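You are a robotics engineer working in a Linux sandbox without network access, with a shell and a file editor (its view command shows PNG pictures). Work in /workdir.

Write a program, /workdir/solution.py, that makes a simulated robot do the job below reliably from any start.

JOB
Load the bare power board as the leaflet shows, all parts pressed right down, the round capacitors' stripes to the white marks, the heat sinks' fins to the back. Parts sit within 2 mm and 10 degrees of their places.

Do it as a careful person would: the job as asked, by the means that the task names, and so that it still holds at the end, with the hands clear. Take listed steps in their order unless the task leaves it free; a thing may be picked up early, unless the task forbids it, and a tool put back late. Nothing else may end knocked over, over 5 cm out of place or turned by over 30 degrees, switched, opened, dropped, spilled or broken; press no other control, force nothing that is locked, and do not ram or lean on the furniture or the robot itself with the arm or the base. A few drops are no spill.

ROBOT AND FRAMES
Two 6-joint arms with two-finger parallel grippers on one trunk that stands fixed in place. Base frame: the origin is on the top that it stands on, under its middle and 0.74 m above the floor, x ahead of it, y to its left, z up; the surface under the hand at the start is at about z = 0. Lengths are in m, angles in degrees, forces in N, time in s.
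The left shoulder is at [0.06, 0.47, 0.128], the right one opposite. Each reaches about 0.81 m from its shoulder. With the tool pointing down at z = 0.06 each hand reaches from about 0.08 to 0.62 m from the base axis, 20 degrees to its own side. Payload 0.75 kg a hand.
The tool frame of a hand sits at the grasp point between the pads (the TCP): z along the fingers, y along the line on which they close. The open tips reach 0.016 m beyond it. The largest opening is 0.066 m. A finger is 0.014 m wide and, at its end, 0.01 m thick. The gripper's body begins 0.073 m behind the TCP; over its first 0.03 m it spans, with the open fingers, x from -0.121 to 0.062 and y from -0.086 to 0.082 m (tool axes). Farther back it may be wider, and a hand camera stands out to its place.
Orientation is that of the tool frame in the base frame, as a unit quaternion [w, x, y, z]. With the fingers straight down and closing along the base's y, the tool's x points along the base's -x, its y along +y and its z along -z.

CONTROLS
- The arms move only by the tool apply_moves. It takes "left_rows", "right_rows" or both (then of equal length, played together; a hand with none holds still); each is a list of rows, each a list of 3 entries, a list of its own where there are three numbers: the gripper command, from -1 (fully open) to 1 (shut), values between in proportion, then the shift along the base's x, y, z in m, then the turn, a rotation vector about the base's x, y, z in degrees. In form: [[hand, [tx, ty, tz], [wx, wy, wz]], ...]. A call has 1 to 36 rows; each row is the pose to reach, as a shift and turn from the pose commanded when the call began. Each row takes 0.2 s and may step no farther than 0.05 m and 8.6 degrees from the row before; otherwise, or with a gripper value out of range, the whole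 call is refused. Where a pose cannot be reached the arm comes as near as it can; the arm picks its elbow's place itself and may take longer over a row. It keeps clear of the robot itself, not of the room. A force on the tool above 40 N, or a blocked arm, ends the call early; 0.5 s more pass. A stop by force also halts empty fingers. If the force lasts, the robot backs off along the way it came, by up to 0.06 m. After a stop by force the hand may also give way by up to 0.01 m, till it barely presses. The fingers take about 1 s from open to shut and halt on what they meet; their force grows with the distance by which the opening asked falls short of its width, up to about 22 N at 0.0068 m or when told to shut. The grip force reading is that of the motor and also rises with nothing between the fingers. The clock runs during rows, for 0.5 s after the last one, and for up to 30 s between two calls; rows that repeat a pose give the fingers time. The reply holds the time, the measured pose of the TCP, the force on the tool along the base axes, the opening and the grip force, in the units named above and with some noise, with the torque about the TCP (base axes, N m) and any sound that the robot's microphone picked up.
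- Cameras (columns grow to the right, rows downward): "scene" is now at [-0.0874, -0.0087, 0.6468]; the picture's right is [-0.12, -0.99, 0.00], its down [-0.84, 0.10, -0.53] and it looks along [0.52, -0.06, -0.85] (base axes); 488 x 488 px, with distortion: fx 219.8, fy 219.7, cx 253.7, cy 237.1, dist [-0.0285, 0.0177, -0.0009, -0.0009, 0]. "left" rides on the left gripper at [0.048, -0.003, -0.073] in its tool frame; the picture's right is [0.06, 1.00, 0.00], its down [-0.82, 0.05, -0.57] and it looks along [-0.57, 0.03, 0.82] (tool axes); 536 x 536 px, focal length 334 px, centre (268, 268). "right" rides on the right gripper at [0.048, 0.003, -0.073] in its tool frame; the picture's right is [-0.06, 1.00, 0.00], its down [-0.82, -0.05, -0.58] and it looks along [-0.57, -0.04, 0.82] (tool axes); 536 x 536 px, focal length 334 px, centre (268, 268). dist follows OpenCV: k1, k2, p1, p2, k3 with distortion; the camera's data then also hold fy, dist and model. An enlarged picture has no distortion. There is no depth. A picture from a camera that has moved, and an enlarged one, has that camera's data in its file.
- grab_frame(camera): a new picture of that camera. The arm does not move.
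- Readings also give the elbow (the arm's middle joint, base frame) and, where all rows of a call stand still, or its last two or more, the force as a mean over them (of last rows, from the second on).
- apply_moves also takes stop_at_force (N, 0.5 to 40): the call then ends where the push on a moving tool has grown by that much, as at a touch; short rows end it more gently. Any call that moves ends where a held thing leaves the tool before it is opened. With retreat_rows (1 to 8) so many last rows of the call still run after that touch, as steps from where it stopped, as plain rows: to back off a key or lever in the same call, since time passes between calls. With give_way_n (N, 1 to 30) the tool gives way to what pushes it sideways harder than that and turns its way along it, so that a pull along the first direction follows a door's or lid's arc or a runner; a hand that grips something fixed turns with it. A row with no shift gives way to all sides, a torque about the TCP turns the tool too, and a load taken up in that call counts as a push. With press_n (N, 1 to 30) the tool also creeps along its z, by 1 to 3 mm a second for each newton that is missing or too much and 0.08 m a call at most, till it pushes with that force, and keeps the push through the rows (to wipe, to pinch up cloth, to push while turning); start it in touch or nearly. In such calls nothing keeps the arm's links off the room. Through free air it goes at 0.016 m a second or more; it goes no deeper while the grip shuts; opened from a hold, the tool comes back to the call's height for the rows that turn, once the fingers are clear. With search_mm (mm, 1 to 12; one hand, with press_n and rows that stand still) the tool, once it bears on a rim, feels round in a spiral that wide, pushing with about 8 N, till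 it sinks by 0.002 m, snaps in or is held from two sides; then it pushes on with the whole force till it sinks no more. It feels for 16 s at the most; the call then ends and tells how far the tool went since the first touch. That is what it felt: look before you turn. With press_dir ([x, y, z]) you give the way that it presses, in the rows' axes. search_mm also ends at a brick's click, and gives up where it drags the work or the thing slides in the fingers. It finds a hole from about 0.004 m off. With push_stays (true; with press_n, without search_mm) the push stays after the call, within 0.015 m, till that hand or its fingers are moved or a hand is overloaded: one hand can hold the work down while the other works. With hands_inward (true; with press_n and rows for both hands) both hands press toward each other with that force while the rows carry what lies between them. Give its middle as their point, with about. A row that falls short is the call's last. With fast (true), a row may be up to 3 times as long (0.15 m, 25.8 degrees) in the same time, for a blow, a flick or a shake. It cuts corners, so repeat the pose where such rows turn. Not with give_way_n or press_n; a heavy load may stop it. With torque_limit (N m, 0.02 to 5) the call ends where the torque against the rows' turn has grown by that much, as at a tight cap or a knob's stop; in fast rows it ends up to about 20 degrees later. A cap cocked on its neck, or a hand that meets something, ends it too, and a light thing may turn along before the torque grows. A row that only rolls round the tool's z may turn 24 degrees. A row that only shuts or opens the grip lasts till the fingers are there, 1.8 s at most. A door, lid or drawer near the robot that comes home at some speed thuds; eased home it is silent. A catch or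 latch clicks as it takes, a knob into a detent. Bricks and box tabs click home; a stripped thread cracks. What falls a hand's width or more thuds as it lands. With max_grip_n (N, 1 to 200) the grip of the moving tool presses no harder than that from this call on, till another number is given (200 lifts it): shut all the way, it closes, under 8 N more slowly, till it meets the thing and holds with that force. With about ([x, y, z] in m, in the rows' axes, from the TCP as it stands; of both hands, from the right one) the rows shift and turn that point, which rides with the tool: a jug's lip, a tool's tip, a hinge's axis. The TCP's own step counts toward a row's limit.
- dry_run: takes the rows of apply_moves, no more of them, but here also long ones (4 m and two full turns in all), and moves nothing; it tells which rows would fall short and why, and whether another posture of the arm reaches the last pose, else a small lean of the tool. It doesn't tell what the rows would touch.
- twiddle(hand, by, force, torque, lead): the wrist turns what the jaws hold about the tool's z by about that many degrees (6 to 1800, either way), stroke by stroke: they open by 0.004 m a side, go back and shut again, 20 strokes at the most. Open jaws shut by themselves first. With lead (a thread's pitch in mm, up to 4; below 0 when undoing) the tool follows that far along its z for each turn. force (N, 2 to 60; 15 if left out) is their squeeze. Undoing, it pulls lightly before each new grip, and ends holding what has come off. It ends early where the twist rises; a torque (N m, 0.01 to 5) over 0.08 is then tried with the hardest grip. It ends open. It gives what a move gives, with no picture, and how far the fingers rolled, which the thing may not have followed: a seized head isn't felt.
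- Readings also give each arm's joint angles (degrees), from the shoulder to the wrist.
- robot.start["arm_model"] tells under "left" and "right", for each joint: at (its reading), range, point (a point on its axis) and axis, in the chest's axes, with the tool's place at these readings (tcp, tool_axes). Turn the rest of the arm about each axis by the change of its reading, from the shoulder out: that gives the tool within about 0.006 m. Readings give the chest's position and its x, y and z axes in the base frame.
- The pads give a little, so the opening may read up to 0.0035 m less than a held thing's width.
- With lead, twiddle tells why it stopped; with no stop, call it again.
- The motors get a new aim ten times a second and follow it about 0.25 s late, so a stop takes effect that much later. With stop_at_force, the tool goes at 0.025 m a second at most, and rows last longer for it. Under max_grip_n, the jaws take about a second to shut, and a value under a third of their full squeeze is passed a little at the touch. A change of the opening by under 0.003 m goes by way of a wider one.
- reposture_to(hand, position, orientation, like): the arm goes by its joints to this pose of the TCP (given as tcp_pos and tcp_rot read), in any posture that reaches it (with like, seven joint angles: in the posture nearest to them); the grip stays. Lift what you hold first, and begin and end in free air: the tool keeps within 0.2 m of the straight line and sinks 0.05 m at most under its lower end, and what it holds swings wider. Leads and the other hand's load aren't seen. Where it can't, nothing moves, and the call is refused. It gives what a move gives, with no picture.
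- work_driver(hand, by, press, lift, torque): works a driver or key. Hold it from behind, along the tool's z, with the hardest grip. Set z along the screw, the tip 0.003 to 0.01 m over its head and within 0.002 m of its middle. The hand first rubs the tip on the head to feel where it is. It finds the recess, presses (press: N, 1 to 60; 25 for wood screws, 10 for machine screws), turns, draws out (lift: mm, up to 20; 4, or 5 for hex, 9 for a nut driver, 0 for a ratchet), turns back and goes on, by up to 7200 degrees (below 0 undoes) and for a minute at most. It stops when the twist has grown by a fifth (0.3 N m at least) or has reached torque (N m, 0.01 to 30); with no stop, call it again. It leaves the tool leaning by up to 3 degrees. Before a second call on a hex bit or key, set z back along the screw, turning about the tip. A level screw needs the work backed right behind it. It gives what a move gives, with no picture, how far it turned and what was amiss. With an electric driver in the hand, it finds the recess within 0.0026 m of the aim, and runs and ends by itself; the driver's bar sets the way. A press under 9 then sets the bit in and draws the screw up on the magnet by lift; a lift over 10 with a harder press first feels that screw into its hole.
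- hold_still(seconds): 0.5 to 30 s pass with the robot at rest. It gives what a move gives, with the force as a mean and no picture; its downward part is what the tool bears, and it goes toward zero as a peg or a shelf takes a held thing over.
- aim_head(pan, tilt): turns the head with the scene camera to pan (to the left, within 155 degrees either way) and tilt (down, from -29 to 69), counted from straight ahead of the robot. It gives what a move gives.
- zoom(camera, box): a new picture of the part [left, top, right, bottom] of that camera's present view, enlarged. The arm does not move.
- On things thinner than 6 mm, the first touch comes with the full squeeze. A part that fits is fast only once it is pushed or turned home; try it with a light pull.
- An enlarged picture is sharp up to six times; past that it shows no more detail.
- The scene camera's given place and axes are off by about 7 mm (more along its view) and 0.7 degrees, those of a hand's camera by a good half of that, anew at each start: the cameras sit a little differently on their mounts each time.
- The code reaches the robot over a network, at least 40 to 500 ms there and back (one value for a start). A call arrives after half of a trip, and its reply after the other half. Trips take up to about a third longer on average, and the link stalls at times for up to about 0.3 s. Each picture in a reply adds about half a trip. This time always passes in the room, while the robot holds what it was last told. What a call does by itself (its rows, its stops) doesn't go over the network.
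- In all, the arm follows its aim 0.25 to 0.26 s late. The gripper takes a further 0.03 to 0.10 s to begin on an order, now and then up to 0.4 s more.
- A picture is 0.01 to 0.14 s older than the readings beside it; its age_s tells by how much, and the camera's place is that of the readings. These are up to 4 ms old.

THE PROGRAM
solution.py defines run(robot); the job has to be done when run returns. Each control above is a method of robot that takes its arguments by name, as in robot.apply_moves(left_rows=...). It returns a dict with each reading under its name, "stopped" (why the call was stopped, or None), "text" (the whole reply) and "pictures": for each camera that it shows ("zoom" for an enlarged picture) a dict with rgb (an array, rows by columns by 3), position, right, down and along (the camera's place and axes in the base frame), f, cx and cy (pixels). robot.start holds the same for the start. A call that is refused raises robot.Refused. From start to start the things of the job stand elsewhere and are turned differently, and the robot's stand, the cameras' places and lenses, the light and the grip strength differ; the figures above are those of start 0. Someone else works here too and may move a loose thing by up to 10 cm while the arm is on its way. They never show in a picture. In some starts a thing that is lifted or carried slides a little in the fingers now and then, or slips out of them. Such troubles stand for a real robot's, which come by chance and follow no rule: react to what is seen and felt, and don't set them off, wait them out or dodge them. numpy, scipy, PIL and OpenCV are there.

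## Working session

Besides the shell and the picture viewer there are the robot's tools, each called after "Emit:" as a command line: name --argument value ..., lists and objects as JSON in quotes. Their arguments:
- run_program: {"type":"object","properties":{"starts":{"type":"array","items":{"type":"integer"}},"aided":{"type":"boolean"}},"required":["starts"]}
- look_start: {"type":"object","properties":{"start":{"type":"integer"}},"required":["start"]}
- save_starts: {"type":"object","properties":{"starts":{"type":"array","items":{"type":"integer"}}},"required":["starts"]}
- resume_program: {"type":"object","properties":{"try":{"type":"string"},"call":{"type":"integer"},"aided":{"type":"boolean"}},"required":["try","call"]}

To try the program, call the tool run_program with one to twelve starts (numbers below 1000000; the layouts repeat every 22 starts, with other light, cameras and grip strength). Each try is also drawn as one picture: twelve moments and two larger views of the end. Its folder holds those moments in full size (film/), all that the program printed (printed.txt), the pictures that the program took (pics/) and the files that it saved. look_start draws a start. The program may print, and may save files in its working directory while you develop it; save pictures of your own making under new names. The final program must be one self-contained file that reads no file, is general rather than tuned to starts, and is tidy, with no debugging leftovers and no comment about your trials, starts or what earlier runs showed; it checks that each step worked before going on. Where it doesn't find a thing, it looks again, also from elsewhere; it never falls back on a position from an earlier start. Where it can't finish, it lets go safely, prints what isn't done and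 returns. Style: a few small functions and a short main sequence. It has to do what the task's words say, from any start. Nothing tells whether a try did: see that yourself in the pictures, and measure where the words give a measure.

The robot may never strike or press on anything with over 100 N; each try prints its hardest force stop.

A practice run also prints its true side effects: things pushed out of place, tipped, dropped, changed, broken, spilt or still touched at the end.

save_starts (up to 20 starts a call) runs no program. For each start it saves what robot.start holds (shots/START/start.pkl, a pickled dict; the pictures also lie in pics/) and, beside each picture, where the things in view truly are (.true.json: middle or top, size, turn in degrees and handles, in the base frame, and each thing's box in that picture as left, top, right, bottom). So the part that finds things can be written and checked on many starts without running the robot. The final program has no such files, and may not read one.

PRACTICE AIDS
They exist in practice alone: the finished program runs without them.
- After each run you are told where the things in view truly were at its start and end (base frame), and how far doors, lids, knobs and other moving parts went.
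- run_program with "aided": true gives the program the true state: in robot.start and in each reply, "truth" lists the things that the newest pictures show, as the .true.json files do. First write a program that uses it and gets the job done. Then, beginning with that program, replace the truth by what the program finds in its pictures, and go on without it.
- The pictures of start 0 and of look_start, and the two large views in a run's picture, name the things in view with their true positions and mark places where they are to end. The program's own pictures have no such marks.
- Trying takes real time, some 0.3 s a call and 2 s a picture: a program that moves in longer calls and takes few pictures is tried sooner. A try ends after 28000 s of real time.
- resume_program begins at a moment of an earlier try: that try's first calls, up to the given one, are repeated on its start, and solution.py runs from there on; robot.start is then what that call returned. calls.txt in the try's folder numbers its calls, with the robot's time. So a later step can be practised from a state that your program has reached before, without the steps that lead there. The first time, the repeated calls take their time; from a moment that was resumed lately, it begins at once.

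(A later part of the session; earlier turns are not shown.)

```bash
cd /workdir; cat src/20_vision.py
```

```text
# ---------------------------------------------------------------- fitting shapes to pictures

HUES = {"yellow": (50, 10, 0.45), "orange": (20, 9, 0.55), "copper": (22, 12, 0.4), "red": (2, 9, 0.47),
        "brown": (12, 14, 0.27), "blue": (224, 16, 0.3), "teal": (177, 14, 0.42), "green": (135, 20, 0.36),
        "foam": (352, 24, 0.15), "board": (32, 9, 0.5)}
UNEVEN = ("ceramic", "copper", "hollow", "metal", "pin")


def soft(x):
    return 0.5 + 0.5 * np.tanh(x)


def sample(image, pixels):
    """Values of an image at an array of (column, row) positions."""
    flat = pixels.astype(np.float32).reshape(len(pixels), -1, 2)
    return cv2.remap(image, flat, None, cv2.INTER_LINEAR).reshape(pixels.shape[:-1] + image.shape[2:])


def likeness(hsv, colour):
    """How well pixels agree with a named colour, from 0 to 1."""
    hue, saturation, value = np.moveaxis(hsv, -1, 0)
    if colour in HUES:
        middle, spread, least = HUES[colour]
        off = (hue - middle + 180) % 360 - 180
        return np.exp(-0.5 * (off / spread) ** 4) * soft((saturation - least) / 0.08)
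    grey = soft((0.33 - saturation * np.minimum(1, value / 0.2)) / 0.06)
    if colour == "black":
        return grey * soft((0.42 - value) / 0.1)
    if colour in ("white", "stripe"):
        return grey * soft((value - 0.27) / 0.07)
    return grey if colour in ("ceramic", "metal") else np.ones_like(hue)


def colour_gain(hsv, colour):
    """Evidence per mm2: a bright colour speaks for a shape, a grey can only speak against it."""
    return 0.1 * (likeness(hsv, colour) - (0.45 if colour in HUES else 1))


class View:
    """A picture with its camera's pose and the convex things known to block its sight."""

    def __init__(self, rgb, focal, centre, camera, screens=()):
        self.rgb, self.focal, self.centre = rgb, focal, np.array(centre)
        self.camera, self.screens = camera, list(screens)

    @property
    def eye(self):
        return self.camera[:3, 3]

    def moved(self, T):
        return View(self.rgb, self.focal, self.centre, T @ self.camera, [s.at(T) for s in self.screens])

    def tinted(self, gains):
        return View((self.rgb * gains).clip(0, 255).astype(np.uint8), self.focal, self.centre, self.camera, self.screens)

    def project(self, points):
        local = (points - self.eye) @ self.camera[:3, :3]
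        return self.centre + self.focal * local[..., :2] / np.maximum(local[..., 2:], 1e-3)

    def rays(self, pixels):
        flat = (np.asarray(pixels, float) - self.centre) / self.focal
        return unit(np.insert(flat, 2, 1, axis=-1) @ self.camera[:3, :3].T)

    def on_level(self, pixels, height):
        rays = self.rays(pixels)
        return self.eye + rays * (height - self.eye[2]) / np.minimum(rays[..., 2:], -1e-3)

    def shows(self, points, margin=3):
        pixels = self.project(points)
        inside = ((pixels > margin) & (pixels < len(self.rgb) - 1 - margin)).all(-1)
        return inside & ~blocked(points, self.eye, self.screens) if self.screens else inside

    def flattened(self, image, frame, step, half):
        """An image of this view laid on the frame's x-y plane: a square of 2 half + 1 pixels about its origin."""
        lens = np.array([[self.focal, 0, self.centre[0]], [0, self.focal, self.centre[1]], [0, 0, 1]])
        grid = np.array([[step, 0, -step * half], [0, step, -step * half], [0, 0, 0], [0, 0, 1]])
        return cv2.warpPerspective(image, lens @ (inv(self.camera) @ frame @ grid)[:3], (2 * half + 1,) * 2,
                                   flags=cv2.INTER_LINEAR | cv2.WARP_INVERSE_MAP, borderMode=cv2.BORDER_REPLICATE)

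    @property
    @lru_cache(maxsize=4)
    def hsv(self):
        return cv2.cvtColor(cv2.GaussianBlur(self.rgb.astype(np.float32) / 255, (0, 0), 1), cv2.COLOR_RGB2HSV)

    @property
    @lru_cache(maxsize=4)
    def slopes(self):
        """Column and row derivatives of log colour, scaled so that a step reads as its height."""
        log = cv2.GaussianBlur(np.log(self.rgb.astype(np.float32) + 25), (0, 0), 1.1)
        return [cv2.Sobel(log, -1, *order, scale=0.25) for order in ((1, 0), (0, 1))]

    @property
    @lru_cache(maxsize=4)
    def paleness(self):
        return cv2.GaussianBlur(np.log(self.rgb[..., 2].astype(np.float32) + 25), (0, 0), 0.7)

    def contrast(self, pixels, normals):
        """Strength of the edges that run across the normals."""
        dx, dy = (sample(s, pixels) for s in self.slopes)
        nx, ny = normals[..., :1].astype(np.float32), normals[..., 1:].astype(np.float32)
        across, along = dx * nx + dy * ny, dx * ny - dy * nx
        return np.sqrt(np.maximum(np.einsum("...c,...c", across, across) - 3 * np.einsum("...c,...c", along, along), 0))


def support(contrast):
    return contrast ** 2 / (contrast ** 2 + 0.06 ** 2)


def probe(view, points, tangents, reach, steps=10):
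    """Pixels on short lines across the given edges, the lines' directions in the picture and in space."""
    pixels = view.project(points)
    along = unit(view.project(points + 0.1 * tangents) - pixels)
    normals = along[:, ::-1] * (-1, 1)
    scale = view.focal / ((points - view.eye) @ view.camera[:3, 2])
    offsets = np.linspace(-reach, reach, 2 * steps + 1)
    lines = pixels[:, None] + normals[:, None] * (scale[:, None] * offsets)[..., None]
    flat = (pixels - view.centre) / view.focal
    ways = np.c_[normals, -(normals * flat).sum(1)] @ view.camera[:3, :3].T
    return lines, normals, ways


def best_peak(profiles, reach, quality):
    """Offset and merit of the best peak of each profile, the nearer ones being preferred."""
    offsets = np.linspace(-reach, reach, profiles.shape[1])
    left, middle, right = profiles[:, :-2], profiles[:, 1:-1], profiles[:, 2:]
    merit = quality(middle) * ((middle >= left) & (middle > right)) * np.exp(-2 * (offsets[1:-1] / reach) ** 2)
    row, k = np.arange(len(profiles)), merit.argmax(1)
    bend = np.minimum((left - 2 * middle + right)[row, k], -1e-6)
    fine = np.clip(0.5 * (left - right)[row, k] / bend, -0.5, 0.5)
    return offsets[k + 1] + fine * (offsets[1] - offsets[0]), merit[row, k]


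def solve_step(jacobian, offsets, weights, scale, stiffness, pull):
    """A robust Gauss-Newton step; the prior has the given stiffness and wants the step `pull`."""
    x = np.zeros(jacobian.shape[1])
    for _ in range(3):
        w = weights / (1 + ((offsets - jacobian @ x) / scale) ** 2)
        x = np.linalg.solve(jacobian.T @ (jacobian * w[:, None]) + stiffness,
                            jacobian.T @ (w * offsets) + stiffness @ pull)
    return x


def shown_edges(shape, T, view):
    points, tangents, weights = shape.edges_from(apply(inv(T), view.eye))
    keep = view.shows(apply(T, points))
    return points[keep], tangents[keep], weights[keep]


def trust(degrees, mm, axes=np.eye(3)):
    """The stiffness of a prior pose that may be off by so much about and along each of the axes."""
    axes = np.kron(np.eye(2), axes)
    return axes * 0.4 / np.r_[np.ones(3) * degrees * DEG, np.ones(3) * mm] ** 2 @ axes.T


def refine(shape, T, views, reaches=(2.5, 2, 1.5, 1, 0.7, 0.5), stiffness=trust(20, 4.5)):
    """Moves a pose until the shape's edges lie on those in the views."""
    start = T
    for count, reach in enumerate(reaches):
        if count % 2 == 0:
            edges = [shown_edges(shape, T, view) for view in views]
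        middle, rows = apply(T, shape.middle), []
        for view, (points, tangents, weights) in zip(views, edges):
            if len(points):
                points = apply(T, points)
                lines, normals, ways = probe(view, points, tangents @ T[:3, :3].T, reach)
                offsets, merit = best_peak(shape.signal(view, lines, normals), reach,
                                           lambda c: support(c) * (0.6 + 0.4 * np.tanh(c / 0.4)))
                rows.append(np.c_[cross(points - middle, ways), ways, offsets, merit * weights])
        if not rows:
            break
        rows = np.concatenate(rows)
        pull = np.r_[rotvec(start @ inv(T)), apply(start, shape.middle) - middle]
        x = solve_step(rows[:, :6], rows[:, 6], rows[:, 7], reach / 2.5, stiffness, pull)
        T = shift(x[3:]) @ turn(x[:3], middle) @ T
    return T


def edge_merit(shape, T, view, reach=0.55):
    """The shape's edge points that should show in a view, their weights and how clearly they do."""
    points, tangents, weights = shown_edges(shape, T, view)
    if not len(points):
        return points, weights, weights
    lines, normals, _ = probe(view, apply(T, points), tangents @ T[:3, :3].T, reach, 5)
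    return points, weights, best_peak(shape.signal(view, lines, normals), reach, support)[1]


def face_evidence(shape, T, view, edges):
    """Faces should have their colours, and the plain ones no edges but the shape's own."""
    points, areas, colours = shape.faces_from(apply(inv(T), view.eye))
    points = apply(T, points)
    areas, pixels = areas * view.shows(points), view.project(points)
    column, row = pixels.round().astype(int).clip(0, len(view.rgb) - 1).T
    apart = cdist(pixels, view.project(apply(T, edges))).min(1) * norm(T[:3, 3] - view.eye) / view.focal
    busy = (apart > 1.2) * support(norm(np.c_[view.slopes[0][row, column], view.slopes[1][row, column]], axis=1) / 1.5)
    gains = {colour: colour_gain(view.hsv[row, column], colour) for colour in shape.colours}
    if "stripe" in gains and areas.any():
        pale = np.log(view.rgb[row, column].min(1) + 25.0)
        gains["stripe"] *= soft((np.percentile(pale[areas > 0], 25) + 0.6 - pale) / 0.12)
    return sum((areas * (colours == k)) @ (gains[c] - 0.5 * busy * (c not in UNEVEN)) for k, c in enumerate(shape.colours))


def judge(shape, T, views):
    """The evidence that the shape has this pose, and the share of its edges that are seen."""
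    score, found, total = 0.0, 0.0, 1e-6
    for view in views:
        points, weights, merit = edge_merit(shape, T, view)
        if len(points):
            score += weights @ (merit - 0.35) + face_evidence(shape, T, view, points)
            found, total = found + weights @ merit, total + weights.sum()
    return score, found / total


@lru_cache(maxsize=None)
def templates(shape):
    """Sparse outlines and colours of a shape from all sides, for the coarse search."""
    def spread(weights, count):
        return np.searchsorted(np.cumsum(weights), (np.arange(count) + 0.5) / count * weights.sum())

    result = []
    for sight in directions(200):
        R, eye = facing(sight).T, shape.middle - 200 * sight
        points, tangents, weights = shape.edges_from(eye)
        spots, areas, colours = shape.faces_from(eye)
        i, j = spread(weights, 56), spread(areas, 20)
        local = (np.r_[points[i], spots[j]] - shape.middle) @ R.T
        flat = (local[:, 0] + 1j * local[:, 1]) / (1 + local[:, 2] / 200)
        heading = tangents[i] @ R.T
        result.append((R, flat, np.arctan2(heading[:, 0], -heading[:, 1]), colours[j], weights.sum(), areas.sum()))
    return [np.array(column) for column in zip(*result)]


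def evidence_maps(shape, view, frame, size):
    """Edge evidence in 12 directions, then colour evidence, on a 1 mm grid in the frame's x-y plane."""
    flat = View(view.flattened(view.rgb, frame, 0.2, 5 * size + 2), 1, (0, 0), frame)
    dx, dy = flat.slopes
    xx, yy, xy = (dx * dx).sum(-1), (dy * dy).sum(-1), (dx * dy).sum(-1)
    strength = support(np.sqrt(np.hypot(xx - yy, 2 * xy)) / 1.5)
    heading = np.arctan2(2 * xy, xx - yy)
    maps = []
    for angle in np.arange(12) * np.pi / 6:
        match = cv2.blur(strength * np.exp(4 * (np.cos(heading - angle) - 1)), (2, 2))
        near = cv2.dilate(match, np.ones((5, 5)))[2::5, 2::5]
        maps.append(0.5 * near + 0.5 * cv2.dilate(near, cv2.getStructuringElement(cv2.MORPH_CROSS, (3, 3))))
    maps += [colour_gain(flat.hsv[2::5, 2::5], colour) * 5 + 0.5 for colour in shape.colours]
    return (np.array(maps).clip(0, 1) * 255).astype(np.uint8)


def guesses(shape, view, place, slack, count):
    """The likeliest rough poses of a shape whose middle appears within slack of a place."""
    frame = pose(facing(unit(place - view.eye)), place)
    size = int(shape.radius * 1.1 + slack + 2)
    maps = evidence_maps(shape, view, frame, size)
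    windows = np.lib.stride_tricks.sliding_window_view(maps, (2 * slack + 1,) * 2, axis=(1, 2))
    rotations, flat, heading, colours, length, area = templates(shape)
    found = []
    for angle in np.arange(30) * np.pi / 15:
        at = flat * np.exp(1j * angle) + (size - slack) * (1 + 1j)
        layer = np.c_[np.round((heading + angle) / np.pi * 12).astype(int) % 12, colours + 12]
        values = windows[layer, at.imag.round().astype(int), at.real.round().astype(int)].reshape(*at.shape, -1)
        edge = values[:, :56].sum(1, dtype=np.uint16) / np.float32(56 * 255)
        tint = values[:, 56:].sum(1, dtype=np.uint16) / np.float32(20 * 255)
        score = (edge - 0.42) * length[:, None] + (tint - 0.5) / 5 * area[:, None]
        for k in np.argsort(-score.max(1))[:12]:
            row, column = divmod(score[k].argmax(), 2 * slack + 1)
            T = frame @ pose(spin(2, angle) @ rotations[k], (column - slack, row - slack, 0)) @ shift(-shape.middle)
            found.append((score[k].max(), T))
    return distinct(shape, found, count, 20 * DEG, 4)


def distinct(shape, scored, count, angle, distance):
    """The best poses of (score, pose) pairs, without near copies."""
    chosen = []
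    for _, T in sorted(scored, key=lambda pair: -pair[0]):
        if not any(np.sum(T[:3, :3] * (U @ twin)[:3, :3]) > 1 + 2 * np.cos(angle)
                   and norm(apply(T, shape.middle) - apply(U, shape.middle)) < distance
                   for U in chosen for twin in twins(shape)):
            chosen.append(T)
            if len(chosen) == count:
                break
    return chosen


@lru_cache(maxsize=None)
def twins(shape):
    """The turns that leave a shape looking the same."""
    if shape is SHAPES["fuse"]:
        return [turn(a * X) @ turn(b * Z) for a in np.arange(12) * np.pi / 6 for b in (0, np.pi)]
    return [np.eye(4)] + [turn(np.pi * Z)] * all(shape is not SHAPES[name] for name in ("heat sink", *CANS))


@lru_cache(maxsize=None)
def lookalikes(shape):
    """The turns that leave a shape's body in about the same space."""
    if round_axis(shape) == 2:
        turns = [spin(0, a) @ spin(2, b) for a in (0, np.pi) for b in np.arange(24) * np.pi / 12]
    else:
        turns = [R for R in Rotation.create_group("O").as_matrix() if abs(abs(R) @ shape.half - shape.half).max() < 3.6]
    return distinct(shape, [(0, pose(R, shape.middle - R @ shape.middle)) for R in turns], 48, 0.1, 1)


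Fit = namedtuple("Fit", "score share pose")


def score_of(fit):
    return fit.score


def convincing(fit):
    return fit.score > 8 and fit.share + min(fit.score, 80) / 1000 > 0.555


def unless_beaten(fit, other):
    return other if other.score > fit.score + 10 else fit


def best_fit(shape, starts, views, **options):
    poses = [refine(shape, T, views, **options) for T in starts]
    return max((Fit(*judge(shape, T, views), T) for T in poses), key=score_of)


def best_way_round(shape, fit, views):
    """Tries a fitted shape the other ways round in which it fills about the same space."""
    starts = [fit.pose @ other for other in lookalikes(shape)]
    return max(fit, best_fit(shape, starts, views, reaches=(1.5, 1.5, 1.2, 1, 1, 0.7, 0.7, 0.5)), key=score_of)


def laid_flat(shape, T):
    """The nearest pose in which one of the shape's axes is upright."""
    k = abs(T[2, :3]).argmax()
    axis = T[:3, k] * np.sign(T[2, k])
    return turn(unit(cross(axis, Z)) * np.arccos(min(axis[2], 1)), apply(T, shape.middle)) @ T


def spot_fit(shape, views, place, slack, count, starts=()):
    """The best of so many tries at fitting a shape near a place."""
    rough = guesses(shape, views[-1], place, slack, count)
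    flat = distinct(shape, [(-k, laid_flat(shape, T)) for k, T in enumerate(rough)], count // 2, 8 * DEG, 2)
    return best_fit(shape, [*starts, *rough, *flat], views)


def locate(shape, views, place, slack, starts=()):
    """The pose of a shape that lies near a place, whichever way up it is."""
    return by_stripe(shape, best_way_round(shape, spot_fit(shape, views, place, slack, 12, starts), views), views)


def promising(shape, poses, moves, view, count):
    """Of all the poses shifted by all the moves, those whose edges lie best on the picture's."""
    scored = []
    for T in poses:
        points, tangents, weights = shown_edges(shape, T, view)
        if len(points):
            lines, normals, ways = probe(view, apply(T, points), tangents @ T[:3, :3].T, 9, 60)
            profiles = cv2.dilate(support(view.contrast(lines, normals[:, None])), np.ones((1, 5)))
            crossings = (ways @ moves.T / 0.15 + 60).round().astype(int).clip(0, 120)
            scores = weights @ (np.take_along_axis(profiles, crossings, 1) - 0.45)
            scored += [(scores[k], shift(moves[k]) @ T) for k in np.argsort(-scores)[:15]]
    return distinct(shape, scored, count, 5 * DEG, 1.5)


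def follow_up(shape, T, view, turns, plane, stiffness):
    """The fit of a shape that is still at a pose, or was turned and then shifted a little in a plane."""
    moves = np.array(list(product(np.arange(-6, 6.1, 0.6), repeat=2))) @ plane
    stayed = best_fit(shape, [T], [view], stiffness=stiffness)
    starts = promising(shape, [turned @ T for turned in turns], moves, view, 5)
    moved = best_fit(shape, [T, *starts], [view], reaches=(1.5, 1.2, 1, 0.8, 0.6, 0.5), stiffness=stiffness)
    nearer = apply(moved.pose - T, shape.middle) @ unit(view.eye - T[:3, 3])
    return moved if moved.score > stayed.score + 3 + 2 * abs(nearer) else stayed


def stripe_angle(shape, T, view):
    """How far round a can's top its stripe is from where this pose has it; zero if that does not show."""
    angles = np.arange(-180, 180, 5) * DEG
    ring = apply(T, spin(2, angles)[:, :, 0] * 0.78 * shape.half[0] + 2 * shape.half[2] * Z)
    if round_axis(shape) != 2 or unit(view.eye - ring[0]) @ T[:3, 2] < 0.5 or not view.shows(ring).all():
        return 0.0
    pale = np.log(sample(view.rgb, view.project(ring)).min(1) + 25.0)
    weights = (pale - np.median(pale)).clip(0) ** 2
    direction = weights @ np.exp(1j * angles)
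    return np.angle(direction) if abs(direction) > max(0.3, 0.7 * weights.sum()) else 0.0


def by_stripe(shape, fit, views):
    """A can's fit turned to where a view shows its stripe."""
    for view in views:
        angle = stripe_angle(shape, fit.pose, view)
        if abs(angle) > 12 * DEG:
            note("stripe", angle / DEG)
            return best_fit(shape, [fit.pose @ turn(angle * Z)], views, reaches=(1, 0.7, 0.5), stiffness=trust(6, 1))
    return fit
```

```bash
cd /workdir; cat src/30_arm.py src/35_rig.py
```

```text
# ---------------------------------------------------------------- one arm

SHOULDERS = {"left": (60, 470, 128.35), "right": (60, -470, 128.35)}
UPPER_ARM, FOREARM, HAND = np.array([59.55, 0, 300]), 300.0, 200.0
LOWEST = np.array([-165, -95, 10, -165, 14, -165]) * DEG
HIGHEST = np.array([165, 66, 170, 165, 121, 165]) * DEG
GIVE = np.array([0.14, 0.13, 0.13, 1.0, 0.9, 1.0]) * DEG / 1000
SAG = np.array([1, 1, 1, 0.7, 0.3, 1])
FRICTION = np.array([0.17, 0.23, 0.2, 0.12, 0.2, 0.1]) * DEG
LOAD_FRICTION = np.array([0, 0.5, 0.5, 0.1, 0.1, 0.1])
TIP, PAD, WIDEST = 16 * Z, 10 * Z, 66.0
CAMERA_PLACES = {"left": (48, -3.2, -73), "right": (48, 3.2, -73)}

# A finger's cross-sections: distance from its tip, extent along x, extent outward from its pad.
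FINGER_END = ((0, -7, 7, 0, 10), (36, -7, 7, 0, 10))
FINGER_ROOT = ((29, -9, 9, 0, 17), (36, -18, 15, 0, 24), (60, -22, 20, 0, 30), (89, -28, 28, 0, 38))
BEYOND_FINGER = ((-6, -7, 7, 0, 10), (0, -7, 7, 0, 10))
FINGER_AS_SEEN = ((0, -1.4, 9.4, 0, 1.7), (70, -26.3, 29.5, 7, 35.3), (89, -26.3, 29.5, 8.9, 35.3))


def chain(q):
    """The poses of upper arm, forearm and tool, from the shoulder."""
    waist = spin(2, q[..., 0])
    upper = waist @ spin(1, q[..., 1])
    fore = waist @ spin(1, q[..., 1] + q[..., 2] - np.pi / 2)
    tool = fore @ spin(0, q[..., 3]) @ spin(1, q[..., 4]) @ spin(0, q[..., 5]) @ spin(1, np.pi / 2)
    elbow = upper @ UPPER_ARM
    return pose(upper), pose(fore, elbow), pose(tool, elbow + FOREARM * fore[..., 0] + HAND * tool[..., 2])


def angles_for(T):
    """Joint angles for tool poses given from the shoulder."""
    wrist, upper = T[..., :3, 3] - HAND * T[..., :3, 2], norm(UPPER_ARM)
    reach, crook = norm(wrist, axis=-1), np.arctan2(UPPER_ARM[0], UPPER_ARM[2])
    waist = np.arctan2(wrist[..., 1], wrist[..., 0])
    raised = np.arccos(np.clip((upper ** 2 + reach ** 2 - FOREARM ** 2) / (2 * upper * reach), -1, 1))
    shoulder = np.arccos(wrist[..., 2] / reach) - raised - crook
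    elbow = np.arccos(np.clip((reach ** 2 - upper ** 2 - FOREARM ** 2) / (2 * upper * FOREARM), -1, 1)) + crook
    fore = spin(2, waist) @ spin(1, shoulder + elbow - np.pi / 2)
    N = np.swapaxes(fore, -1, -2) @ T[..., :3, :3] @ spin(1, -np.pi / 2)
    return np.stack([waist, shoulder, elbow, np.arctan2(N[..., 1, 0], -N[..., 2, 0]),
                     np.arccos(np.clip(N[..., 0, 0], -1, 1)), np.arctan2(N[..., 0, 1], N[..., 0, 2])], -1)


def leeway(q):
    """How far joint angles are from their limits; the elbow keeps clear of the stretched arm."""
    return np.minimum(q - LOWEST - [0, 0, 22 * DEG, 0, 0, 0], HIGHEST - q).min(-1)


def give(q, push=np.zeros(3)):
    """How far the joints' aims must lead them to bear the arm's weight and a push of the tool (N)."""
    def energy(angles):
        _, fore, tool = chain(angles)
        weights = 8.3 * fore[..., 2, 3] + 4.2 * apply(fore, FOREARM * X)[..., 2] + 9.3 * apply(tool, (-15, 0, -118))[..., 2]
        return SAG * weights + apply(tool, TIP) @ push

    return GIVE * (energy(q[..., None, :] + 1e-5 * np.eye(6)) - energy(q[..., None, :])) / 1e-5


def finger_corners(sections, side, width):
    return np.array([(x, side * (width / 2 + y), TIP[2] - depth) for depth, back, front, inner, outer in sections
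                     for x in (back, front) for y in (inner, outer)], float)


@lru_cache(maxsize=None)
def fingers(width, *pieces):
    """Both fingers at this opening, as the solids that touch things or else as the given pieces."""
    return [Solid(finger_corners(sections, side, width)) for side in (-1, 1)
            for sections in pieces or (FINGER_END, FINGER_ROOT)]


PALM = [box((-22, 22), (-86, 86), (-103, -73)), box((-40, 40), (-40, 40), (-225, -100)),
        box((20, 72), (-18, 18), (-110, -64)), box((-122, -20), (-32, 32), (-158, -86))]
PALM_POINTS = np.concatenate([
    list(product(*[np.linspace(a, b, int((b - a) / 55) + 2) for a, b in zip(s.corners.min(0), s.corners.max(0))]))
    for s in PALM])
LIMBS = [box((-40, 75), (-45, 45), (0, 330)), box((-35, 300), (-35, 35), (-35, 35))]
LIMB_POINTS = [np.array(list(product((-40, 75), (-45, 45), np.linspace(130, 330, 5)))),
               np.array(list(product(np.linspace(-35, 300, 8), (-35, 35), (-35, 35))))]


@lru_cache(maxsize=None)
def hand_points(width):
    """Points on the outside of a hand with this opening, closest together at the finger tips."""
    end = [(x, width / 2 + y, TIP[2] - depth) for depth in (0, 4, 8, 13, 18, 24) for x in (-7, 0, 7) for y in (0, 5, 10)
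           if depth == 0 or y == 10 or (x and not y)]
    finger = np.r_[end, finger_corners(FINGER_ROOT, 1, width)]
    return np.concatenate([finger * (1, -1, 1), finger, PALM_POINTS])


def camera_pose(picture):
    axes = Rotation.from_matrix(np.stack([picture[k] for k in ("right", "down", "along")], 1))
    return pose(axes.as_matrix(), 1000 * picture["position"])


class Arm:
    """What is known of an arm: its readings, its commanded pose, its errors and what it holds."""

    def __init__(self, name, start):
        self.name, self.shoulder = name, shift(SHOULDERS[name])
        self.read(start)
        picture = start["pictures"][name]
        self.focal, self.pixels = picture["f"], len(picture["rgb"])
        self.given_mount = inv(self.nominal(self.q)) @ camera_pose(picture)
        self.tool_offset = shift(self.given_mount[:3, 3] - CAMERA_PLACES[name])
        self.set_errors(np.zeros(18))
        self.guess_aim()
        self.opening, self.load, self.gains = WIDEST, None, np.ones(3)

    def read(self, reply):
        self.readings = reply[f"{self.name}_joint angles"]
        angles = np.delete(self.readings, 2) * DEG
        T = self.nominal(angles * (-1, 1, 1, -1, 1, -1) if self.name == "left" else angles)
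        T[:3, 3] = 1000 * np.array(reply[f"{self.name}_tcp_pos"])
        self.q = self.nominal_angles(T)
        self.width = 1000 * reply[f"{self.name}_gripper_width"]
        self.force = np.array(reply[f"{self.name}_contact_force"])

    def set_errors(self, errors):
        """Six joint offsets, then small moves of the camera's mount and of the arm's foot."""
        self.errors, self.offsets = errors, errors[:6]
        self.mount = inv(self.tool_offset) @ self.given_mount @ nudge(errors[6:12])
        self.foot = self.shoulder @ nudge(errors[12:])

    def nominal(self, q):
        return self.shoulder @ chain(q)[2]

    def nominal_angles(self, T):
        return angles_for(inv(self.shoulder) @ T)

    def links(self, q=None):
        """Where upper arm, forearm and tool truly are at these joint readings."""
        upper, fore, tool = (self.foot @ T for T in chain((self.q if q is None else q) + self.offsets))
        return upper, fore, tool @ self.tool_offset

    def tool(self, q=None):
        return self.links(q)[2]

    def solve(self, T):
        return angles_for(inv(self.foot) @ T @ inv(self.tool_offset)) - self.offsets

    def miss(self, T):
        """How far the finger tips are from where this pose has them."""
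        return apply(self.tool(), TIP) - apply(T, TIP)

    @property
    def carried(self):
        """The load as it lies in the room."""
        return Part(self.load.name, self.tool() @ self.load.pose)

    @property
    def gap(self):
        return round(self.width if self.load else self.opening)

    def points(self, q):
        """Points on the outside of the arm and its load."""
        upper, fore, tool = self.links(q)
        load = [apply(tool @ self.load.pose, self.load.shape.hull.corners)] if self.load else []
        return np.concatenate([apply(upper, LIMB_POINTS[0]), apply(fore, LIMB_POINTS[1]),
                               apply(tool, hand_points(self.gap)), *load], -2)

    def solids(self, q=None, seen=False):
        """The arm with its load, or else the bare arm as it is seen."""
        upper, fore, tool = self.links(q)
        hand = fingers(self.gap, FINGER_AS_SEEN) if seen else fingers(self.gap)
        load = [self.load.solid] if self.load and not seen else []
        return [LIMBS[0].at(upper), LIMBS[1].at(fore), *[solid.at(tool) for solid in hand + PALM + load]]

    def room(self, q, solids, enough):
        """How far the arm and its load keep from the solids, and the hand from its own upper arm."""
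        upper, _, tool = self.links(q)
        own = clearance(apply(inv(upper) @ tool, PALM_POINTS), LIMBS[:1], enough) + 12
        return np.minimum(clearance(self.points(q), solids, enough).min(-1), own.min(-1))

    def aims_along(self, path):
        """Joint aims that lead the joints along a path, against weight and friction."""
        senses, sense, lead = [], np.zeros(6), give(path)
        for step in np.diff(path, axis=0, prepend=[self.q]):
            sense = np.where(abs(step) > 0.03 * DEG, np.sign(step), sense)
            senses.append(sense)
        return path + lead + senses * (FRICTION + LOAD_FRICTION * abs(lead))

    def guess_aim(self):
        """For when the robot has set the commanded pose itself."""
        self.aim, self.aim_known = self.nominal(self.q + give(self.q, -self.force)), False
# ---------------------------------------------------------------- moving and looking

def octagon(middle, radius, height):
    corners = spin(2, (np.arange(8) + 0.5) * np.pi / 4)[:, :, 0] * radius / np.cos(np.pi / 8)
    return Solid(np.r_[corners, corners + height * Z] + (*middle[:2], 0))


FIXTURES = [box((-2000, 2000), (-2000, 2000), (-500, 0)), octagon((0, 0), 60, 70),
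            box((-120, 30), (-30, 30), (0, 900)),
            *[octagon(foot, *size) for foot in SHOULDERS.values() for size in ((102, 20), (60, 165))]]
KEEP_OUT = [Solid(lathe([(118, 0), (118, 80), (85, 100)], "", at=(*foot[:2], 0), sides=16).corners)
            for foot in SHOULDERS.values()]
DOWNWARD, NEVER = spin(1, np.pi), 1e6


def spaced(arm, waypoints):
    """Joint angles along waypoints in equal steps of about one row each."""
    corners = np.array([arm.q, *waypoints])
    fine = np.concatenate([np.linspace(a, b, 25) for a, b in zip(corners, corners[1:])])
    T = arm.nominal(fine)
    steps = np.maximum(norm(np.diff(T[:, :3, 3], axis=0), axis=1) / 40, norm(rotvec(T[1:] @ inv(T[:-1])), axis=1) / (7 * DEG))
    return fine, np.r_[0, np.cumsum(np.maximum(steps, abs(np.diff(fine, axis=0)).max(1) / (12 * DEG)))]


def eased(count):
    """Shares of a way at each row, starting and ending gently."""
    speeds = np.minimum(1, np.minimum(np.arange(1, count + 1), np.arange(count, 0, -1)) / 2.5)
    return np.cumsum(speeds) / speeds.sum()


class Rig:
    """The robot's two arms, their cameras and a count of the parts that it has heard latch."""

    def __init__(self, robot):
        self.robot, self.latched = robot, 0
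        self.arms = [Arm(name, robot.start) for name in SHOULDERS]

    def other(self, arm):
        return self.arms[arm is self.arms[0]]

    def listen(self, reply):
        heard = " ".join(line for line in reply.get("text", "").splitlines() if line.startswith("heard"))
        self.latched += heard.count("snap") - heard.count("pop")
        note("heard", heard, self.latched)

    def read(self, reply):
        self.listen(reply)
        for arm in self.arms:
            arm.read(reply)

    def relax(self, arm):
        """Commands the pose that the arm has: that ends any push and makes the commanded pose known."""
        T = arm.nominal(arm.q + give(arm.q))
        with suppress(self.robot.Refused):
            self.read(self.robot.reposture_to(
                hand=arm.name, position=(T[:3, 3] / 1000).tolist(), like=list(arm.readings),
                orientation=np.roll(Rotation.from_matrix(T[:3, :3]).as_quat(), 1).tolist()))
            arm.aim, arm.aim_known = T, True

    def send(self, poses, **options):
        """One call that plays commanded poses; tells why it was stopped, if it was."""
        rows = {f"{arm.name}_rows": [[1 - 2 * arm.opening / WIDEST, ((T[:3, 3] - arm.aim[:3, 3]) / 1000).tolist(),
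                                      (rotvec(T @ inv(arm.aim)) / DEG).tolist()] for T in Ts]
                for arm, Ts in poses.items()}
        try:
            reply = self.robot.apply_moves(**rows, **options)
        except self.robot.Refused as refusal:
            raise Trouble(f"a move was refused ({refusal})") from None
        self.read(reply)
        note("reply", reply)
        for arm, Ts in poses.items():
            arm.aim = Ts[-1]
        for arm in self.arms if reply["stopped"] else poses if options or "out of reach" in reply["text"] else []:
            arm.guess_aim()
            self.relax(arm)
        for arm in self.arms:
            if arm.load and arm.width < 0.5:
                part, arm.load = arm.carried, None
                raise Lost(part, "has slipped out of the fingers")
        return reply["stopped"]

    def play(self, poses):
        """Plays commanded poses, with more rows put in where a step is too long."""
        tracks = np.stack([[arm.aim, *Ts] for arm, Ts in poses.items()], 1)
        rows = []
        for a, b in zip(tracks, tracks[1:]):
            spins, shifts = rotvec(b @ inv(a)), (b - a)[:, :3, 3]
            count = int(max(norm(spins, axis=1).max() / (8.5 * DEG), norm(shifts, axis=1).max() / 49)) + 1
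            rows += [pose(Rotation.from_rotvec(spins * t).as_matrix() @ a[:, :3, :3], a[:, :3, 3] + shifts * t)
                     for t in np.arange(1, count + 1) / count]
        for chunk in np.array_split(np.array(rows), (len(rows) + 35) // 36):
            stopped = self.send(dict(zip(poses, np.swapaxes(chunk, 0, 1))))
            if stopped:
                raise Trouble(f"a move was stopped ({stopped})")

    def follow(self, routes):
        """Leads arms through their joint waypoints together."""
        for arm in routes:
            if not arm.aim_known:
                self.relax(arm)
        ways = {arm: spaced(arm, waypoints) for arm, waypoints in routes.items()}
        shares, poses = eased(int(max(length[-1] for _, length in ways.values()) + 2.5)), {}
        for arm, (fine, length) in ways.items():
            path = np.stack([np.interp(shares * length[-1], length, column) for column in fine.T], 1)
            poses[arm] = arm.nominal(arm.aims_along(path))
        self.play(poses)
        for arm, waypoints in routes.items():
            miss = arm.miss(arm.tool(waypoints[-1]))
            if norm(miss) > 7:
                note("missed", arm.name, miss, arm.q / DEG, waypoints[-1] / DEG)
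                self.relax(arm)
            if norm(miss) > 25:
                raise Trouble(f"the {arm.name} arm did not arrive")

    def step(self, arm, T):
        """A short straight move of the tool; joints that are nearly there are left alone."""
        here = arm.tool()
        spin_by, shift_by = rotvec(T @ inv(here)), (T - here)[:3, 3]
        count = int(max(norm(shift_by) / 12, norm(spin_by) / (4 * DEG))) + 1
        path = arm.solve(np.array([shift(shift_by * t) @ turn(spin_by * t, here[:3, 3]) @ here for t in eased(count)]))
        if leeway(path).min() < min(leeway(arm.q), 0) - 8 * DEG:
            raise DeadEnd(f"a step is out of the {arm.name} arm's reach")
        path = np.where(abs(path - arm.q).max(0) > 0.05 * DEG, path, arm.q)
        self.play({arm: arm.nominal(arm.aims_along(path))})

    def settle(self, arm, T, within, tries):
        """Steps until the finger tips are within a distance (one, or one for each axis) of their place."""
        for _ in range(tries):
            if norm(arm.miss(T) / within) < 1:
                break
            self.step(arm, T)

    def push(self, arm, force):
        """Pushes with the tool from where it stands, with about this force."""
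        lead = give(arm.q, force)
        senses = np.tanh((lead - give(arm.q)) / (0.1 * DEG))
        self.play({arm: [arm.nominal(arm.q + lead + senses * (FRICTION + LOAD_FRICTION * abs(lead)))] * 2})

    def feel_round(self, arm):
        """Lets the tool feel in a spiral for where its load sinks in."""
        self.send({arm: [arm.aim] * 2}, press_n=12, press_dir=[0, 0, -1], search_mm=4)

    def grip(self, arm, opening, push=np.zeros(3)):
        """Sets the opening, with the arm aimed where it is so that it does not creep on."""
        arm.opening = float(np.clip(opening, 0, WIDEST))
        self.play({arm: [arm.nominal(arm.q + give(arm.q, push))]})

    def look(self, arm, at=None, span=70.0):
        """A picture of the arm's camera; about a point, it is enlarged to show a span of mm."""
        if at is None:
            reply = self.robot.grab_frame(camera=arm.name)
        else:
            size, local = arm.pixels, apply(inv(arm.tool() @ arm.mount), at)
            half = np.clip(arm.focal * span / local[2], size / 6, size - 2) / 2
            centre = np.clip(arm.focal * local[:2] / local[2] + size / 2, half, size - half)
            reply = self.robot.zoom(camera=arm.name, box=np.r_[centre - half, centre + half].tolist())
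        self.listen(reply)
        picture = reply["pictures"][arm.name if at is None else "zoom"]
        arm.q = arm.nominal_angles(camera_pose(picture) @ inv(arm.given_mount))
        screens = [s.at(arm.tool()) for s in fingers(round(arm.width), FINGER_AS_SEEN)]
        screens += self.other(arm).solids(seen=True)
        view = View(picture["rgb"], picture["f"], (picture["cx"] - 0.5, picture["cy"] - 0.5), arm.tool() @ arm.mount, screens)
        return view.tinted(arm.gains)


def free_along(arm, waypoints, solids, margin):
    """Whether the way keeps its margin, or as much of it as its two ends have."""
    fine, length = spaced(arm, waypoints)
    at = np.linspace(0, length[-1], int(length[-1] * 2.5) + 3)
    path = np.stack([np.interp(at, length, column) for column in fine.T], 1)
    room = arm.room(path, solids, margin + 1)
    needed = np.minimum(margin, np.minimum(room[0] + 4 * at, room[-1] + 4 * at[::-1]) - 1)
    return (room >= needed).all()


def route(arm, goal, solids, margin=18):
    """Joint waypoints to a goal, by way of raised or drawn-in poses if the direct way is not free."""
    def detours(q):
        T = arm.tool(q)
        back, inward = -T[:3, 2], unit((arm.tool(resting(arm)) - T)[:3, 3])
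        moves = [60 * Z, 50 * back, 130 * Z, 60 * back + 80 * Z, 200 * Z, 130 * inward]
        options = [arm.solve(shift(move) @ T) for move in moves]
        options += [q + np.array([0, -a, b, 0, 0, 0]) * DEG for a, b in ((12, 0), (25, 5), (40, 30))]
        return [[]] + [[v] for v in options if leeway(v) > -5 * DEG and abs(v - q).max() < 60 * DEG]

    middle = [[], [np.r_[(arm.q[0] + goal[0]) / 2, -25 * DEG, 90 * DEG, (arm.q[3:] + goal[3:]) / 2]]]
    ways = [a + m + b + [goal] for m in middle for a in detours(arm.q) for b in detours(goal)]
    ways.sort(key=lambda way: norm(np.diff([arm.q, *way], axis=0) * (3, 3, 2, 1, 1, 1), axis=1).sum())
    for way in ways:
        if free_along(arm, way, solids, margin):
            return way
    return None


def effort(arm, q):
    """About how many seconds the way to these joint angles takes."""
    return norm((q - arm.q) * (2.2, 2.2, 1.5, 1.3, 1.3, 1.3), axis=-1)


def strain(q):
    """The cost of a posture near the joints' limits or with the forearm rolled far."""
    room = leeway(q)
    return np.where(room > 0, 2 * np.exp(-abs(room) / (5 * DEG)) + 0.3 * q[..., 3] ** 2 + 0.05 * q[..., 5] ** 2, NEVER)


def viewpoints(arm, target, distances, sights, solids, margin=15):
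    """Free joint angles from which the camera sees a target above its fingers, and their lines of sight."""
    cameras = np.array([pose(facing(sight), target - distance * sight) for distance in distances for sight in sights])
    rolls = pose(spin(2, np.arange(12) * np.pi / 6) @ spin(0, -8 * DEG))
    cameras = (cameras[:, None] @ rolls).reshape(-1, 4, 4)
    q = arm.solve(cameras @ inv(arm.mount))
    good = np.flatnonzero(leeway(q) > 0)
    good = good[arm.room(q[good], solids, margin + 1) > margin]
    return q[good], unit(target - cameras[good, :3, 3])


def downward_sights(steepest, count=200):
    return np.array([-Z] + [s for s in directions(count) if -s[2] > np.cos(steepest * DEG)])


def travel(rig, goals, solids):
    """Brings arms to joint angles by free ways: together if they stay apart, else one after the other."""
    ways = {arm: route(arm, q, solids + rig.other(arm).solids()) for arm, q in goals.items()}
    if None not in ways.values() and (len(ways) == 1 or stay_apart(ways)):
        return rig.follow(ways)
    for arm in sorted(goals, key=lambda arm: ways[arm] is None):
        way = route(arm, goals[arm], solids + rig.other(arm).solids())
        if way is None:
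            raise DeadEnd(f"no free way for the {arm.name} arm")
        rig.follow({arm: way})


def stay_apart(ways):
    paths = []
    for arm, waypoints in ways.items():
        fine, length = spaced(arm, waypoints)
        paths.append(fine[np.searchsorted(length, np.linspace(0, length[-1], 20)).clip(0, len(fine) - 1)])
    first, second = ways
    return all(clearance(first.points(a), second.solids(b)).min() > 15 for a, b in zip(*paths))


def resting(arm):
    side = np.sign(arm.shoulder[1, 3])
    return arm.solve(pose(spin(2, -side * 20 * DEG) @ DOWNWARD, (290, side * 420, 210)))


def park(rig, arm, solids):
    if effort(arm, resting(arm)) > 0.3:
        travel(rig, {arm: resting(arm)}, solids)


def bring(rig, arm, q, solids):
    """Brings an arm to joint angles; the other one withdraws if it is near the way there."""
    other, goals = rig.other(arm), {arm: q}
    if clearance(arm.points(np.linspace(arm.q, q, 6)), other.solids(), 60).min() < 50:
        goals[other] = resting(other)
    travel(rig, goals, solids)


def visit(rig, arm, target, distances, sights, solids):
    """Brings a camera to the handiest of the given viewpoints."""
    options, _ = viewpoints(arm, target, distances, sights, solids)
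    if not len(options):
        raise DeadEnd("no viewpoint is in reach")
    arm.opening = WIDEST
    bring(rig, arm, options[(effort(arm, options) + strain(options)).argmin()], solids)
```

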